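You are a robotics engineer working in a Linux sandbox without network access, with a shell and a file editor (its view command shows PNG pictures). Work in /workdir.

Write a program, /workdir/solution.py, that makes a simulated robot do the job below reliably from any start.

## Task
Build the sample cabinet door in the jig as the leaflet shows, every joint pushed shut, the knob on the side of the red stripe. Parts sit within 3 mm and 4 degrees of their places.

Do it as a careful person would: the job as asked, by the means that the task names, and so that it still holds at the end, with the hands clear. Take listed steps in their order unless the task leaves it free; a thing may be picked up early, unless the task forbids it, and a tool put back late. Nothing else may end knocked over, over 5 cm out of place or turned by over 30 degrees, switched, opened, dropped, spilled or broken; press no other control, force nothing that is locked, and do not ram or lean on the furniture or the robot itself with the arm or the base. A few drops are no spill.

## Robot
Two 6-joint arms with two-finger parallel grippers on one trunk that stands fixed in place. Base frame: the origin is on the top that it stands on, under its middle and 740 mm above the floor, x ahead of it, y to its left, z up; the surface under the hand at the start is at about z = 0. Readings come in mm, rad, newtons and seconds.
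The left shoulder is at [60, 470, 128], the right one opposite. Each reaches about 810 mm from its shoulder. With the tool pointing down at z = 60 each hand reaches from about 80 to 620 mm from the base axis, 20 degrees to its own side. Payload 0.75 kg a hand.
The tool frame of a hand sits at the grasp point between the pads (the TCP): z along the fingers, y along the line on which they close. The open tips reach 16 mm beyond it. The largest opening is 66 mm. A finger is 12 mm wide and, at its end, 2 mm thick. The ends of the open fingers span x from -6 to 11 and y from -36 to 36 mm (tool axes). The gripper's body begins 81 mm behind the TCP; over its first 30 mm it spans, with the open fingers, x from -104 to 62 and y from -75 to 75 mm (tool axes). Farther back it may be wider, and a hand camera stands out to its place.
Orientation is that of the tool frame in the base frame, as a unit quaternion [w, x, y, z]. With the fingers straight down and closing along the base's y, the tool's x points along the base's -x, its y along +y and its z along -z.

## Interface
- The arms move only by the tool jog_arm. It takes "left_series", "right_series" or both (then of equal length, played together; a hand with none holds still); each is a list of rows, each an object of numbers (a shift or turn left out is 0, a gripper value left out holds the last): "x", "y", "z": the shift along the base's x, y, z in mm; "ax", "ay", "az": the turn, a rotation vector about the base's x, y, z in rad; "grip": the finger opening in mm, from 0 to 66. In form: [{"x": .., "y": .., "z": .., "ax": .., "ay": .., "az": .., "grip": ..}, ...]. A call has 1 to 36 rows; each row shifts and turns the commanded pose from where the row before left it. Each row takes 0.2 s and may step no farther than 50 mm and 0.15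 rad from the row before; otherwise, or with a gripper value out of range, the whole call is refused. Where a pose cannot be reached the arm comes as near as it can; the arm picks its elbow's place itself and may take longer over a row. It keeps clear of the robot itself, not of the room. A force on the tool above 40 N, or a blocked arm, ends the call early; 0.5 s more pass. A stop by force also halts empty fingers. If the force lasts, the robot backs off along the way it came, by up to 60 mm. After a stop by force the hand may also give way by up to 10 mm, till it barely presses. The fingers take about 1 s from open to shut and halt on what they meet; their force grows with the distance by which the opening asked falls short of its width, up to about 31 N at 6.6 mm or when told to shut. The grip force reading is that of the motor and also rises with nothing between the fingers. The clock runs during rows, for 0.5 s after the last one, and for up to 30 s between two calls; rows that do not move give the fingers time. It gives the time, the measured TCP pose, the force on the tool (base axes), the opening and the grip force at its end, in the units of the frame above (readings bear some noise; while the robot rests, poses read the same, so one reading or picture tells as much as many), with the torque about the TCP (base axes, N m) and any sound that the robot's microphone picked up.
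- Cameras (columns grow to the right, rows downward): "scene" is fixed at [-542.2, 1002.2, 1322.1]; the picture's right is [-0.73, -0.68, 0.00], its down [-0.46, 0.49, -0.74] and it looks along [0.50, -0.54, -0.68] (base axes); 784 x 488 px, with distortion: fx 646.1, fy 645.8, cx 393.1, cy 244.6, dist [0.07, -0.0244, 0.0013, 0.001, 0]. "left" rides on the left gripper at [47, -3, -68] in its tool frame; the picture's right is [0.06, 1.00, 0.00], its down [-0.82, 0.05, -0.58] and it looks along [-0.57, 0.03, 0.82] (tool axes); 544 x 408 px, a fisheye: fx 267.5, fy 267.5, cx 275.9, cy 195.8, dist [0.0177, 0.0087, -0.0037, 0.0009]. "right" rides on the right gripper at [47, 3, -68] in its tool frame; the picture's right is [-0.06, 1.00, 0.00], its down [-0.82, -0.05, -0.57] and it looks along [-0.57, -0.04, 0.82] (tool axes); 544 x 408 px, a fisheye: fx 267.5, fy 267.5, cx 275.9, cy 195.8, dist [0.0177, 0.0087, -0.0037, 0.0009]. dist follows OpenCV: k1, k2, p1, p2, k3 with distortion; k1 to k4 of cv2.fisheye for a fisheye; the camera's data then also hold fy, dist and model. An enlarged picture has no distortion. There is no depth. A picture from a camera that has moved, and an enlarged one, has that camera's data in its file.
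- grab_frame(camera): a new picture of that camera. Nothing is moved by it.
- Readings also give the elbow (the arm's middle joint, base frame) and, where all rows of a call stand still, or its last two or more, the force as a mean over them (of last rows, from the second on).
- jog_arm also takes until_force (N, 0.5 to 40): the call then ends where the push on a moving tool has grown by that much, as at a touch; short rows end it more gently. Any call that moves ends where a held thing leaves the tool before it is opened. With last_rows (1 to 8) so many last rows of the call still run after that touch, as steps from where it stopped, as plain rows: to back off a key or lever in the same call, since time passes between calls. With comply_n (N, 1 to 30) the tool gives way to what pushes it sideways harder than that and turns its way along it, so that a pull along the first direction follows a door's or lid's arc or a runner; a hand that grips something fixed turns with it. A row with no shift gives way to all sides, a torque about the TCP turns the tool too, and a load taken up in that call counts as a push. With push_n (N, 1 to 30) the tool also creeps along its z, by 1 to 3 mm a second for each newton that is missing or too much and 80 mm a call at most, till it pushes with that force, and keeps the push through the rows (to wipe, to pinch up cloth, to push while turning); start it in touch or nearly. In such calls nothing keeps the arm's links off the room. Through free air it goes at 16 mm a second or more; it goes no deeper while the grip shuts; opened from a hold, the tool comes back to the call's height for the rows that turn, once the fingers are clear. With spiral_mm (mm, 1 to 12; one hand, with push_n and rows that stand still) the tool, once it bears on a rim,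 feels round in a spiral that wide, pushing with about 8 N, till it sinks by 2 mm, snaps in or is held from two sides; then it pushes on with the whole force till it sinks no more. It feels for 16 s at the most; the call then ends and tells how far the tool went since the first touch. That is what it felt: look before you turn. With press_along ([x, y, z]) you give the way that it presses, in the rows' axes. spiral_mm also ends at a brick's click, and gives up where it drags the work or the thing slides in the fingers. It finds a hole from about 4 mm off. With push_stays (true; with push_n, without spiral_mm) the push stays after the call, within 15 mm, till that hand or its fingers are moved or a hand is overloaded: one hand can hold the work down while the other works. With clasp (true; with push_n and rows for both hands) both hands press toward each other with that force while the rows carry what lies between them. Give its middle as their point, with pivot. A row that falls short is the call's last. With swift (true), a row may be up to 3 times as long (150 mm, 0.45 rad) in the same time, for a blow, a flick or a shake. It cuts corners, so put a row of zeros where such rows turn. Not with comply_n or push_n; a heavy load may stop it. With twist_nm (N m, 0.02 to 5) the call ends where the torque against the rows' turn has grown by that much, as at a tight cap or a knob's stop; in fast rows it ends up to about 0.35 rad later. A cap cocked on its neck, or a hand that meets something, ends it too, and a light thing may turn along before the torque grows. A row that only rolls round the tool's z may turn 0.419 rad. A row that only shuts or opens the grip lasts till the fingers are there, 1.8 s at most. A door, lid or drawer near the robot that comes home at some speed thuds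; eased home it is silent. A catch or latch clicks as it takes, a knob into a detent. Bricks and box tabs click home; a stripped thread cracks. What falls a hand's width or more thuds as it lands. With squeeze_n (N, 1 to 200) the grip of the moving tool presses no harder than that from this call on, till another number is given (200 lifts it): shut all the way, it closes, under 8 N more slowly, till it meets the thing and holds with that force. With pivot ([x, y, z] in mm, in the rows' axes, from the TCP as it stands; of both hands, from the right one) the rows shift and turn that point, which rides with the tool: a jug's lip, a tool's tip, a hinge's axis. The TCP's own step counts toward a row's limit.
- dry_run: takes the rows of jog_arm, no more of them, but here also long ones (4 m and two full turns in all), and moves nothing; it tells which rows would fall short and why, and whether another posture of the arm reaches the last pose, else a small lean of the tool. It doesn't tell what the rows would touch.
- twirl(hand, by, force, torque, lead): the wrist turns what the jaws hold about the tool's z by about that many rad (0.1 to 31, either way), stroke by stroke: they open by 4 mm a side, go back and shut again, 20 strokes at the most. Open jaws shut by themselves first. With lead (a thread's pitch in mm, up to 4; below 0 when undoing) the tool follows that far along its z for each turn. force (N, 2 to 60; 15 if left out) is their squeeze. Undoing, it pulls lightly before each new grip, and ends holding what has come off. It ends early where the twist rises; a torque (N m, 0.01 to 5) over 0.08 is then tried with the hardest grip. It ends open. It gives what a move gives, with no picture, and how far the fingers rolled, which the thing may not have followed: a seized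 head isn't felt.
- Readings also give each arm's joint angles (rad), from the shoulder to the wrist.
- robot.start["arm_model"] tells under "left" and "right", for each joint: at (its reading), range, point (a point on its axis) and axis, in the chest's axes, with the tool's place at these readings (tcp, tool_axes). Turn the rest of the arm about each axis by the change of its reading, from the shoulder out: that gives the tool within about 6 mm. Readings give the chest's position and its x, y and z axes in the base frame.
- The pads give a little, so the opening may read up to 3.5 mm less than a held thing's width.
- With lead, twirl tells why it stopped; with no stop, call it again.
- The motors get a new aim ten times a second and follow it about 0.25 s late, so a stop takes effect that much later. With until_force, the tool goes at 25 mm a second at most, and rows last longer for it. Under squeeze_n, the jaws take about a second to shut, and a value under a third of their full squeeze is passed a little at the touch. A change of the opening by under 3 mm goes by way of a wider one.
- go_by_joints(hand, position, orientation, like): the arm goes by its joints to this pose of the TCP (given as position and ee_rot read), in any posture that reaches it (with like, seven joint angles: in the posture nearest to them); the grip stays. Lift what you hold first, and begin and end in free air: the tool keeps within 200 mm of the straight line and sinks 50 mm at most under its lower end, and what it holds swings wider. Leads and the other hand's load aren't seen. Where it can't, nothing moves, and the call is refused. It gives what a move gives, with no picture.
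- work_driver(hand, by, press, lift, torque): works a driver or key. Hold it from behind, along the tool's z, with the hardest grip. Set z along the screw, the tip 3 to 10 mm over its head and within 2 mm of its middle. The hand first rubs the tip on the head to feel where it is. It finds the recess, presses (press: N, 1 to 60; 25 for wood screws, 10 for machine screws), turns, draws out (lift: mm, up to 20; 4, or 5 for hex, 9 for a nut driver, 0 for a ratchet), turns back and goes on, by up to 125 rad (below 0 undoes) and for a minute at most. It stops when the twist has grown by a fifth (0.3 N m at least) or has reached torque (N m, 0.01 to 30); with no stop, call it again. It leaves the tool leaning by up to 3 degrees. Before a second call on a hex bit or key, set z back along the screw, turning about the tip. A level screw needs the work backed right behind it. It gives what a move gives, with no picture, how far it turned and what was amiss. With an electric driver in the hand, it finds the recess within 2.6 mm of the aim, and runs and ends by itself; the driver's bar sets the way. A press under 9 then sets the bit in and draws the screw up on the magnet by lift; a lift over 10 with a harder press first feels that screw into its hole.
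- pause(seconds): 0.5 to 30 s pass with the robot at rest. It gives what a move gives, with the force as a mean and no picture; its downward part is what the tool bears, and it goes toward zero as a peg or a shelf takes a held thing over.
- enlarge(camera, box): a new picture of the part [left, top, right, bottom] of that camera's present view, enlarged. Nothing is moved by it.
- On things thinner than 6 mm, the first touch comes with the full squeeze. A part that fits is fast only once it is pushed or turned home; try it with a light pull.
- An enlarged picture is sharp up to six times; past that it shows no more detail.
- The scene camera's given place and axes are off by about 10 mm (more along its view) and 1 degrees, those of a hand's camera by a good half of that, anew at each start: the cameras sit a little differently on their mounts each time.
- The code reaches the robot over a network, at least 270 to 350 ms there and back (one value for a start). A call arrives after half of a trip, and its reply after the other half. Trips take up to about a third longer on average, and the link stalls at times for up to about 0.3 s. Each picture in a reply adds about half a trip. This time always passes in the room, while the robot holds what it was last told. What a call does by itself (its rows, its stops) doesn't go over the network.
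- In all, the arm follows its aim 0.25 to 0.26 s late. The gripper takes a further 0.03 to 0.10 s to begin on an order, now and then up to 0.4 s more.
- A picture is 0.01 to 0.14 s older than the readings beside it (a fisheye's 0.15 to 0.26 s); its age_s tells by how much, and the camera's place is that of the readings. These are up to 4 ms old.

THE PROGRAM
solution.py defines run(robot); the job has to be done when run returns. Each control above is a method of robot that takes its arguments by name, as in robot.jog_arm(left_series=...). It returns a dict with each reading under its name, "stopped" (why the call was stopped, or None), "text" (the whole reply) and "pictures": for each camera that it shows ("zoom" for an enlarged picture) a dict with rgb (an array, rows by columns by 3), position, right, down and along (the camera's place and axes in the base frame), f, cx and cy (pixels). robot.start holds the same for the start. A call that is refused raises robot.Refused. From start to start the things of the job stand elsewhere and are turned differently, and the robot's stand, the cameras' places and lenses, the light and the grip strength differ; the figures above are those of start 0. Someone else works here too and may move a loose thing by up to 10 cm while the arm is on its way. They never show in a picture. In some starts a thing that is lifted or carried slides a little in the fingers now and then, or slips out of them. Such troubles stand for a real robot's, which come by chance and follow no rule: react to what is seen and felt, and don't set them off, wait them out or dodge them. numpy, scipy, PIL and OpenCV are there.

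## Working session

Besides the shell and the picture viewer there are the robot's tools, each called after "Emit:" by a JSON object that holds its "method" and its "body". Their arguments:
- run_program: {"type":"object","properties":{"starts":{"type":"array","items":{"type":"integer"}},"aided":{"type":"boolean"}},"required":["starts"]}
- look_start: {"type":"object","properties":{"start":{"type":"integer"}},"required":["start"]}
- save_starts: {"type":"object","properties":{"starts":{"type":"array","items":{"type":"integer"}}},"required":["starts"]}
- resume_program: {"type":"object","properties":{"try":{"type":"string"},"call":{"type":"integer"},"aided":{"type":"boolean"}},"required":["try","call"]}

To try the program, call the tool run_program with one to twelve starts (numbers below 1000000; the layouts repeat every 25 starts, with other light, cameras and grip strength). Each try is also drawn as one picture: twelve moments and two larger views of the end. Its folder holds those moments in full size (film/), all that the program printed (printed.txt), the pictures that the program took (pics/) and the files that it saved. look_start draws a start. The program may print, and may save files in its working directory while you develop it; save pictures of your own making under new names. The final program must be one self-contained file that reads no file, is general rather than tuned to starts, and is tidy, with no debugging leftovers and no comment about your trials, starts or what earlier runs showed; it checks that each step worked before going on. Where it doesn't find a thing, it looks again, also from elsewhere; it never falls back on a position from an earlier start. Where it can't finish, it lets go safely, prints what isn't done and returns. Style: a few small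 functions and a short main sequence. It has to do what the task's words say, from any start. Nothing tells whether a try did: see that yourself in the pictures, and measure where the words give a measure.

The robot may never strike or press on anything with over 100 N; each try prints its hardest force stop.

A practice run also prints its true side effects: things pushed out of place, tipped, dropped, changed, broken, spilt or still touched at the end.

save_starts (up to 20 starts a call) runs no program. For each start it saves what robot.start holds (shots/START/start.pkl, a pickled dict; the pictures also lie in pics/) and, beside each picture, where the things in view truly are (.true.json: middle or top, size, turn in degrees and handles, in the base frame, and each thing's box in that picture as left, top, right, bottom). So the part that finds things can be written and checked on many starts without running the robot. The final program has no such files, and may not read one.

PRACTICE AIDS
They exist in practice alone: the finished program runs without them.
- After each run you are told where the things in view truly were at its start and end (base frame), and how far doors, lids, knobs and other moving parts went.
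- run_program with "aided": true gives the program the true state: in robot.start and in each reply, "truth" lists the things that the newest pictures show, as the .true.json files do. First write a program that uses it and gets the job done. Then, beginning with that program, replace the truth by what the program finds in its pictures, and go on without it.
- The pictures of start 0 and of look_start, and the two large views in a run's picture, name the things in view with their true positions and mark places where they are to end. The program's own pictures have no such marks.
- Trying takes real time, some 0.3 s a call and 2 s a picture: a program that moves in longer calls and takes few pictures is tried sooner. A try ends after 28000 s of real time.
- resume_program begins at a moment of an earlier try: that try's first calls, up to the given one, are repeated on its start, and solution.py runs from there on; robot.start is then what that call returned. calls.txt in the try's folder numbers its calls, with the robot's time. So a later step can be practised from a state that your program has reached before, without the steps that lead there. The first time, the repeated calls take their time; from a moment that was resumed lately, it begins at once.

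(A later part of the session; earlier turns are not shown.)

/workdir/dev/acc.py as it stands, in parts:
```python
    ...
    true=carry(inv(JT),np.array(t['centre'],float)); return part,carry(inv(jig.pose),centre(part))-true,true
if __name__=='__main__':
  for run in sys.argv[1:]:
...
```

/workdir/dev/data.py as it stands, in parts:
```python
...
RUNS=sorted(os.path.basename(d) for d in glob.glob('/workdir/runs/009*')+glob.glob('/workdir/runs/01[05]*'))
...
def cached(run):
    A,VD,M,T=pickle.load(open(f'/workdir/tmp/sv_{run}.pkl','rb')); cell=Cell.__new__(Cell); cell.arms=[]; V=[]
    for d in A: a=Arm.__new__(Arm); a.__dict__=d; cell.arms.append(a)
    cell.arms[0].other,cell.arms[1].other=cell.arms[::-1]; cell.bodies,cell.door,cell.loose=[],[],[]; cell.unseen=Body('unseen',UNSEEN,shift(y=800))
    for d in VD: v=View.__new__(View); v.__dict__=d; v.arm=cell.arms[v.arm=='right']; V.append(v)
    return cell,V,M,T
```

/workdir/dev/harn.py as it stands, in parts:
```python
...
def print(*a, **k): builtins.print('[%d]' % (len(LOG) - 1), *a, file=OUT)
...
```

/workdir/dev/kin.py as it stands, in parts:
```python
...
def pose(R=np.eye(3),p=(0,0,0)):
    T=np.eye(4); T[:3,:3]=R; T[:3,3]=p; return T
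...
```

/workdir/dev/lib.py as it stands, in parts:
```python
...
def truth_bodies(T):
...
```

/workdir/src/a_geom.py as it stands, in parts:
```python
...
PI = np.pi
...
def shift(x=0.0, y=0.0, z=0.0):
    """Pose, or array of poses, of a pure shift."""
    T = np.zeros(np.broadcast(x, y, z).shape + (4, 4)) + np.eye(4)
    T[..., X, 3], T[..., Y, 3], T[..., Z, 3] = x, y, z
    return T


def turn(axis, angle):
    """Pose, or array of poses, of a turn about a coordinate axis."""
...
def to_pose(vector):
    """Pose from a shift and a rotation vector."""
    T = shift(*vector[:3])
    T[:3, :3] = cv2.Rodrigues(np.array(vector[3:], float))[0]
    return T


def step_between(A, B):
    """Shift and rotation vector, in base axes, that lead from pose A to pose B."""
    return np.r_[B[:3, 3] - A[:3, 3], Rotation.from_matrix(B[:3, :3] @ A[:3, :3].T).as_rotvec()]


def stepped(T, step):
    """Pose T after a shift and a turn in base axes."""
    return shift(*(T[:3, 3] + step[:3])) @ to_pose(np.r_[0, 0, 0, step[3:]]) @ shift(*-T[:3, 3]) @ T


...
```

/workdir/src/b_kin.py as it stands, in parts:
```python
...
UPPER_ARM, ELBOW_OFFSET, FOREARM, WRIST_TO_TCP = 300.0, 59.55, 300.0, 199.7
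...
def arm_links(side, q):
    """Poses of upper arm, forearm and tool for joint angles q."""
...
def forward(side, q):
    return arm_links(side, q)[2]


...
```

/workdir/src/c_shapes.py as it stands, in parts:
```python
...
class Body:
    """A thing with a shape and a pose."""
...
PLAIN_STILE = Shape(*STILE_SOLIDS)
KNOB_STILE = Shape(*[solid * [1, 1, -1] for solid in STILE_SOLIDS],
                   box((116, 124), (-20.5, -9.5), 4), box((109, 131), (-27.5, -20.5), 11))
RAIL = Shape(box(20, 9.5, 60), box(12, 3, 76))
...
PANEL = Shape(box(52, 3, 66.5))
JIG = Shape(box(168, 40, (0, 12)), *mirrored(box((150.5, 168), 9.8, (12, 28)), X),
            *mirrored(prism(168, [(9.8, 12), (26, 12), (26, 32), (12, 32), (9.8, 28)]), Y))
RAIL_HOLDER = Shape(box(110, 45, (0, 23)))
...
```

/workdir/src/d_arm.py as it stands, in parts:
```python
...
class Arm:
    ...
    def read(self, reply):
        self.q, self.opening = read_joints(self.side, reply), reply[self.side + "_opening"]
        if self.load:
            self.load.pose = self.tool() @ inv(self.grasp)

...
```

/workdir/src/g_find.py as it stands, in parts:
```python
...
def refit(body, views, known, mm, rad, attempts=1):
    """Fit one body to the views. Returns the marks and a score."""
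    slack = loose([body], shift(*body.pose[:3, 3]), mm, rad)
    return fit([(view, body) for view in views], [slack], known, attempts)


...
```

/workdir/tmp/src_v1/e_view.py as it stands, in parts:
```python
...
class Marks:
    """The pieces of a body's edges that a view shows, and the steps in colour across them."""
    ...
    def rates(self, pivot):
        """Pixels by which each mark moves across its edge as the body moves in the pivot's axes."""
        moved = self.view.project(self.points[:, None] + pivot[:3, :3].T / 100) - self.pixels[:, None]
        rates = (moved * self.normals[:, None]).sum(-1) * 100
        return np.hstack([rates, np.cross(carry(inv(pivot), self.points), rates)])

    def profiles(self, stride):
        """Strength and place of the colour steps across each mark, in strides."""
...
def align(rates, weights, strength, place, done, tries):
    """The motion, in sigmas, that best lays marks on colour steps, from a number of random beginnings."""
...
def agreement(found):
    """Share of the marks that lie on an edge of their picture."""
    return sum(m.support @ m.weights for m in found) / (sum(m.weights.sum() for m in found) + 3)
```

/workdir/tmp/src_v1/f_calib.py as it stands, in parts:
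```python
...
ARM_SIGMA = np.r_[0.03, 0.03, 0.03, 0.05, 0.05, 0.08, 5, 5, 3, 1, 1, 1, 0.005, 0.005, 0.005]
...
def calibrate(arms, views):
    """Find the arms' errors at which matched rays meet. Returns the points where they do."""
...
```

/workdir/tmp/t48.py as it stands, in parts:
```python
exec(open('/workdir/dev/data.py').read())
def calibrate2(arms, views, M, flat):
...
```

```bash
cd /workdir && cat > tmp/t49.py <<'E'
exec(open('/workdir/dev/data.py').read())
def flexes(side,q):
    u,f,T=arm_links(side,q); w=T[:3,3]-WRIST_TO_TCP*T[:3,2]; m=T[:3,3]-100*T[:3,2]; r=f@turn(Z,q[3]); mid=(2*w+m)/3
    lv=lambda p,o,ax:-np.cross(ax,p-o)[2]
    return np.array([0,lv(mid,u[:3,3],u[:3,1])/400,lv(mid,f[:3,3],f[:3,1])/300,lv(m,w,f[:3,2])/100,lv(m,w,r[:3,1])/100,0])
def vpose(v,e): return shift(*e[6:9])@forward(v.arm.side,v.q+e[:6]+v.fl*np.r_[0,e[15:],0])@to_pose(e[9:15])@v.arm.eye
def bundle(cell,V,B,flex,free,f0=np.zeros(4)):
    SG=np.r_[ARM_SIGMA,np.full(4,flex)]; n=len(SG); bs=np.array([free,free,1e-3,1e-4,1e-4,.01]); P0=[b.pose for b in B]; e0=np.r_[np.zeros(15),f0]
    x=np.r_[np.concatenate([np.r_[a.error/ARM_SIGMA,0,0,0,0] for a in cell.arms]),np.zeros(6*len(B))]
    for v in V: v.fl=flexes(v.arm.side,v.q)
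    def setx():
        for v in V: k=cell.arms.index(v.arm); v.pose=vpose(v,e0+x[k*n:k*n+n]*SG)
        for i,b in enumerate(B): b.pose=stepped(P0[i],x[2*n+6*i:][:6]*bs)
    sol=np.vstack([b.planes for b in B])
    for stride in (3,3,2,2,1,1,1):
        setx(); cols=[]; found=[]
        for v in V:
            k=cell.arms.index(v.arm); e=e0+x[k*n:k*n+n]*SG; J=np.array([step_between(v.pose,vpose(v,e+d*SG/1000))*1000 for d in np.eye(n)]).T
            for i,b in enumerate(B):
                m=Marks(v,b,sol)
                if len(m.points)>3:
                    R=np.zeros((len(m.points),len(x))); R[:,k*n:k*n+n]=-m.rates(shift(*v.pose[:3,3]))@J; R[:,2*n+6*i:2*n+6*i+6]=m.rates(shift(*b.pose[:3,3]))*bs
                    cols.append((R/stride,m.weights,*m.profiles(stride))); found.append(m)
        C=list(map(np.concatenate,zip(*cols))); mv,sup=align(*C,x,1); x=x+mv
    setx(); return e0+x[:2*n].reshape(2,n)*SG,sup@C[1]/C[1].sum()
def judge(cell,V,T):
    B=truth_bodies(T); B=[b for b in B if b.shape in (PLAIN_STILE,KNOB_STILE,RAIL,PANEL)]; E=[]; S=[]
    for b in B:
        t=b.pose; S.append(agreement(refit(b,V,B,5,0.02,2)[0])); E.append(step_between(t,b.pose)*[1,1,1,57,57,57])
    E,S=np.array(E),np.array(S); m=np.median(E,0)
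    return 'z %4.1f zs %.1f xys %.1f tilt %4.1f %4.1f sh %.2f %.2f'%(m[2],np.sort(abs(E[:,2]-m[2]))[-2],np.sort(norm(E[:,:2]-m[:2],axis=1))[-2],m[3],m[4],S.mean(),S.min())
def scene(T):
    B=truth_bodies(T); h=[b for b in B if b.shape is RAIL_HOLDER][0].pose; B=[b for b in B if b.shape in (PLAIN_STILE,KNOB_STILE,RAIL,PANEL)]
    return B+[Body('jig',JIG,shift(round((h[0,3]-25)/50)*50+10,round((h[1,3]-270)/50)*50-20)@turn(Z,PI/2))]
if __name__=='__main__':
  for run in RUNS[int(sys.argv[1])::2]:
    cell,V,M,T=cached(run); matches=lambda v:M; calibrate(cell.arms,V); out=run[9:].ljust(3)
    for flex in (1e-6,.02):
        e,s=bundle(cell,V,scene(T),flex,4); out+='| %.3f '%s+judge(cell,V,T)
    print(out,(e[:,15:]*1000).round().astype(int).tolist(),flush=True)
E
export OMP_NUM_THREADS=1 OPENBLAS_NUM_THREADS=1; time (python tmp/t49.py 0 >tmp/a.txt & python tmp/t49.py 1 > tmp/b.txt; wait); cat tmp/a.txt tmp/b.txt
```

```text
50 | 0.554 z  0.2 zs 0.5 xys 1.0 tilt -0.1 -0.9 sh 0.69 0.61| 0.592 z  0.2 zs 0.8 xys 1.7 tilt -0.1 -0.8 sh 0.69 0.61 [[-7, -8, -3, -2], [0, 0, 0, 0]]
52 | 0.696 z -0.1 zs 1.3 xys 1.3 tilt  0.1 -0.6 sh 0.68 0.56| 0.698 z -0.1 zs 2.6 xys 1.5 tilt  0.1 -0.8 sh 0.68 0.57 [[-1, -9, 2, 0], [0, 0, 0, 0]]
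54 | 0.648 z -0.1 zs 1.1 xys 0.6 tilt  0.0 -0.3 sh 0.67 0.54| 0.653 z  0.1 zs 0.8 xys 0.6 tilt  0.1 -0.3 sh 0.68 0.56 [[10, 8, 6, -4], [0, 0, 0, 0]]
56 | 0.694 z  0.5 zs 1.2 xys 0.8 tilt -0.4 -0.3 sh 0.70 0.63| 0.695 z  0.6 zs 1.1 xys 0.9 tilt -0.4 -0.3 sh 0.69 0.63 [[2, 1, 0, -2], [0, 0, 0, 0]]
58 | 0.664 z  0.6 zs 1.4 xys 1.3 tilt  0.0 -0.3 sh 0.67 0.57| 0.694 z  0.2 zs 0.5 xys 1.1 tilt -0.0 -0.3 sh 0.67 0.56 [[7, -5, 3, -2], [0, 0, 0, 0]]
60 | 0.481 z  0.0 zs 1.9 xys 1.4 tilt  0.3 -0.2 sh 0.58 0.46| 0.487 z -0.7 zs 0.8 xys 0.9 tilt  0.6 -0.5 sh 0.56 0.45 [[6, -2, -20, 10], [0, 0, 0, 0]]
62 | 0.604 z  0.0 zs 2.2 xys 1.5 tilt  0.4 -1.2 sh 0.67 0.55| 0.601 z  0.0 zs 2.2 xys 2.2 tilt  0.4 -1.2 sh 0.67 0.56 [[4, 1, 2, -2], [1, 0, 0, 0]]
64 | 0.640 z  0.4 zs 2.4 xys 2.4 tilt -0.1  0.4 sh 0.67 0.59| 0.641 z  0.6 zs 1.3 xys 2.4 tilt  0.0  0.5 sh 0.67 0.60 [[12, 14, 7, -5], [0, 3, 0, 1]]
68 | 0.714 z  0.2 zs 0.8 xys 1.0 tilt  0.2  0.2 sh 0.69 0.60| 0.715 z -0.0 zs 0.6 xys 1.3 tilt  0.1  0.2 sh 0.69 0.60 [[7, 15, 2, -6], [2, 3, -1, -1]]
70 | 0.432 z -0.2 zs 0.9 xys 2.4 tilt  0.1 -0.7 sh 0.65 0.55| 0.463 z  0.5 zs 0.9 xys 2.1 tilt  0.1 -0.7 sh 0.65 0.55 [[3, -12, -3, 5], [-2, -7, 0, 1]]
72 | 0.687 z -0.1 zs 1.7 xys 1.7 tilt  0.1  0.2 sh 0.67 0.54| 0.692 z -0.1 zs 1.2 xys 2.2 tilt  0.0  0.1 sh 0.67 0.53 [[14, 7, 4, 0], [1, 2, 0, 0]]
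74 | 0.651 z -0.2 zs 0.7 xys 1.6 tilt  0.2 -0.3 sh 0.63 0.49| 0.655 z -0.3 zs 0.6 xys 1.7 tilt  0.2 -0.3 sh 0.63 0.49 [[5, -6, 1, -2], [0, 2, 0, 0]]
22 | 0.699 z -0.4 zs 0.3 xys 0.9 tilt  0.2 -0.2 sh 0.69 0.62| 0.703 z -0.4 zs 0.8 xys 0.8 tilt  0.2 -0.2 sh 0.69 0.63 [[4, -19, 3, 2], [2, -8, -2, -3]]
9  | 0.703 z -0.0 zs 0.5 xys 0.6 tilt  0.3 -0.1 sh 0.70 0.63| 0.700 z  0.1 zs 0.8 xys 1.1 tilt  0.2 -0.1 sh 0.69 0.63 [[4, 3, 1, 1], [-1, 4, -2, -2]]
51 | 0.714 z  0.2 zs 1.5 xys 1.0 tilt -0.1 -0.4 sh 0.69 0.58| 0.717 z -0.1 zs 1.2 xys 0.8 tilt -0.1 -0.4 sh 0.69 0.58 [[-2, -3, 4, 0], [0, 0, 0, 0]]
53 | 0.674 z  0.4 zs 2.1 xys 0.9 tilt -0.0 -0.5 sh 0.66 0.55| 0.668 z  0.3 zs 2.0 xys 1.1 tilt -0.0 -0.7 sh 0.66 0.57 [[4, -10, -3, 3], [0, 0, 0, 0]]
55 | 0.675 z  0.1 zs 1.7 xys 1.3 tilt -0.4 -1.3 sh 0.67 0.51| 0.677 z  0.2 zs 1.9 xys 1.1 tilt -0.4 -1.3 sh 0.68 0.51 [[-4, -3, 1, 0], [0, 0, 0, 0]]
57 | 0.591 z -0.2 zs 0.2 xys 0.7 tilt -0.0 -0.5 sh 0.69 0.56| 0.595 z -0.3 zs 0.4 xys 0.7 tilt  0.1 -0.5 sh 0.69 0.56 [[-2, -14, -3, 4], [0, 0, 0, 0]]
59 | 0.676 z  0.3 zs 1.2 xys 1.1 tilt -0.0 -0.4 sh 0.69 0.61| 0.677 z  0.3 zs 1.0 xys 1.0 tilt -0.0 -0.4 sh 0.69 0.60 [[-1, 4, 3, -4], [0, 0, 0, 0]]
61 | 0.663 z  0.6 zs 3.4 xys 1.9 tilt  0.4 -1.0 sh 0.65 0.51| 0.670 z -0.9 zs 2.4 xys 1.9 tilt  0.2 -0.8 sh 0.65 0.52 [[-10, -28, 3, 4], [0, 0, 0, 0]]
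63 | 0.711 z -0.4 zs 1.9 xys 0.9 tilt  0.1 -0.8 sh 0.68 0.55| 0.711 z -0.3 zs 1.2 xys 1.1 tilt -0.1 -0.8 sh 0.68 0.55 [[-7, -12, -4, 2], [1, 2, 0, 0]]
66 | 0.664 z  0.2 zs 1.1 xys 1.1 tilt -0.2 -0.5 sh 0.68 0.54| 0.663 z  0.1 zs 1.3 xys 1.1 tilt -0.2 -0.5 sh 0.68 0.54 [[0, -13, 1, 2], [-1, 1, -1, -2]]
69 | 0.647 z  0.8 zs 1.6 xys 1.3 tilt  0.1 -0.1 sh 0.64 0.54| 0.650 z  0.3 zs 2.1 xys 2.3 tilt  0.1 -0.3 sh 0.64 0.54 [[15, 4, 5, 0], [19, -20, 2, 1]]
71 | 0.671 z -0.1 zs 1.2 xys 1.0 tilt -0.1 -0.6 sh 0.67 0.53| 0.671 z -0.0 zs 1.9 xys 1.6 tilt -0.0 -0.5 sh 0.66 0.51 [[6, 3, -3, 3], [0, -3, 0, -2]]
73 | 0.454 z -0.0 zs 1.7 xys 2.2 tilt  0.1 -1.2 sh 0.64 0.52| 0.463 z  0.1 zs 1.7 xys 2.0 tilt  0.0 -1.3 sh 0.65 0.52 [[0, -10, 1, 2], [-1, 6, 0, -3]]
13 | 0.689 z  0.0 zs 0.5 xys 0.6 tilt -0.3 -0.4 sh 0.70 0.62| 0.691 z  0.2 zs 0.8 xys 0.7 tilt -0.2 -0.4 sh 0.70 0.61 [[-5, -5, -4, 1], [-1, -3, 0, -2]]
3  | 0.678 z  0.1 zs 0.9 xys 0.6 tilt -0.1 -0.3 sh 0.67 0.58| 0.678 z  0.2 zs 1.1 xys 0.6 tilt -0.1 -0.4 sh 0.67 0.58 [[1, -12, 2, 3], [2, -9, -3, -1]]
real	2m14.128s
user	3m53.481s
sys	0m21.709s
```

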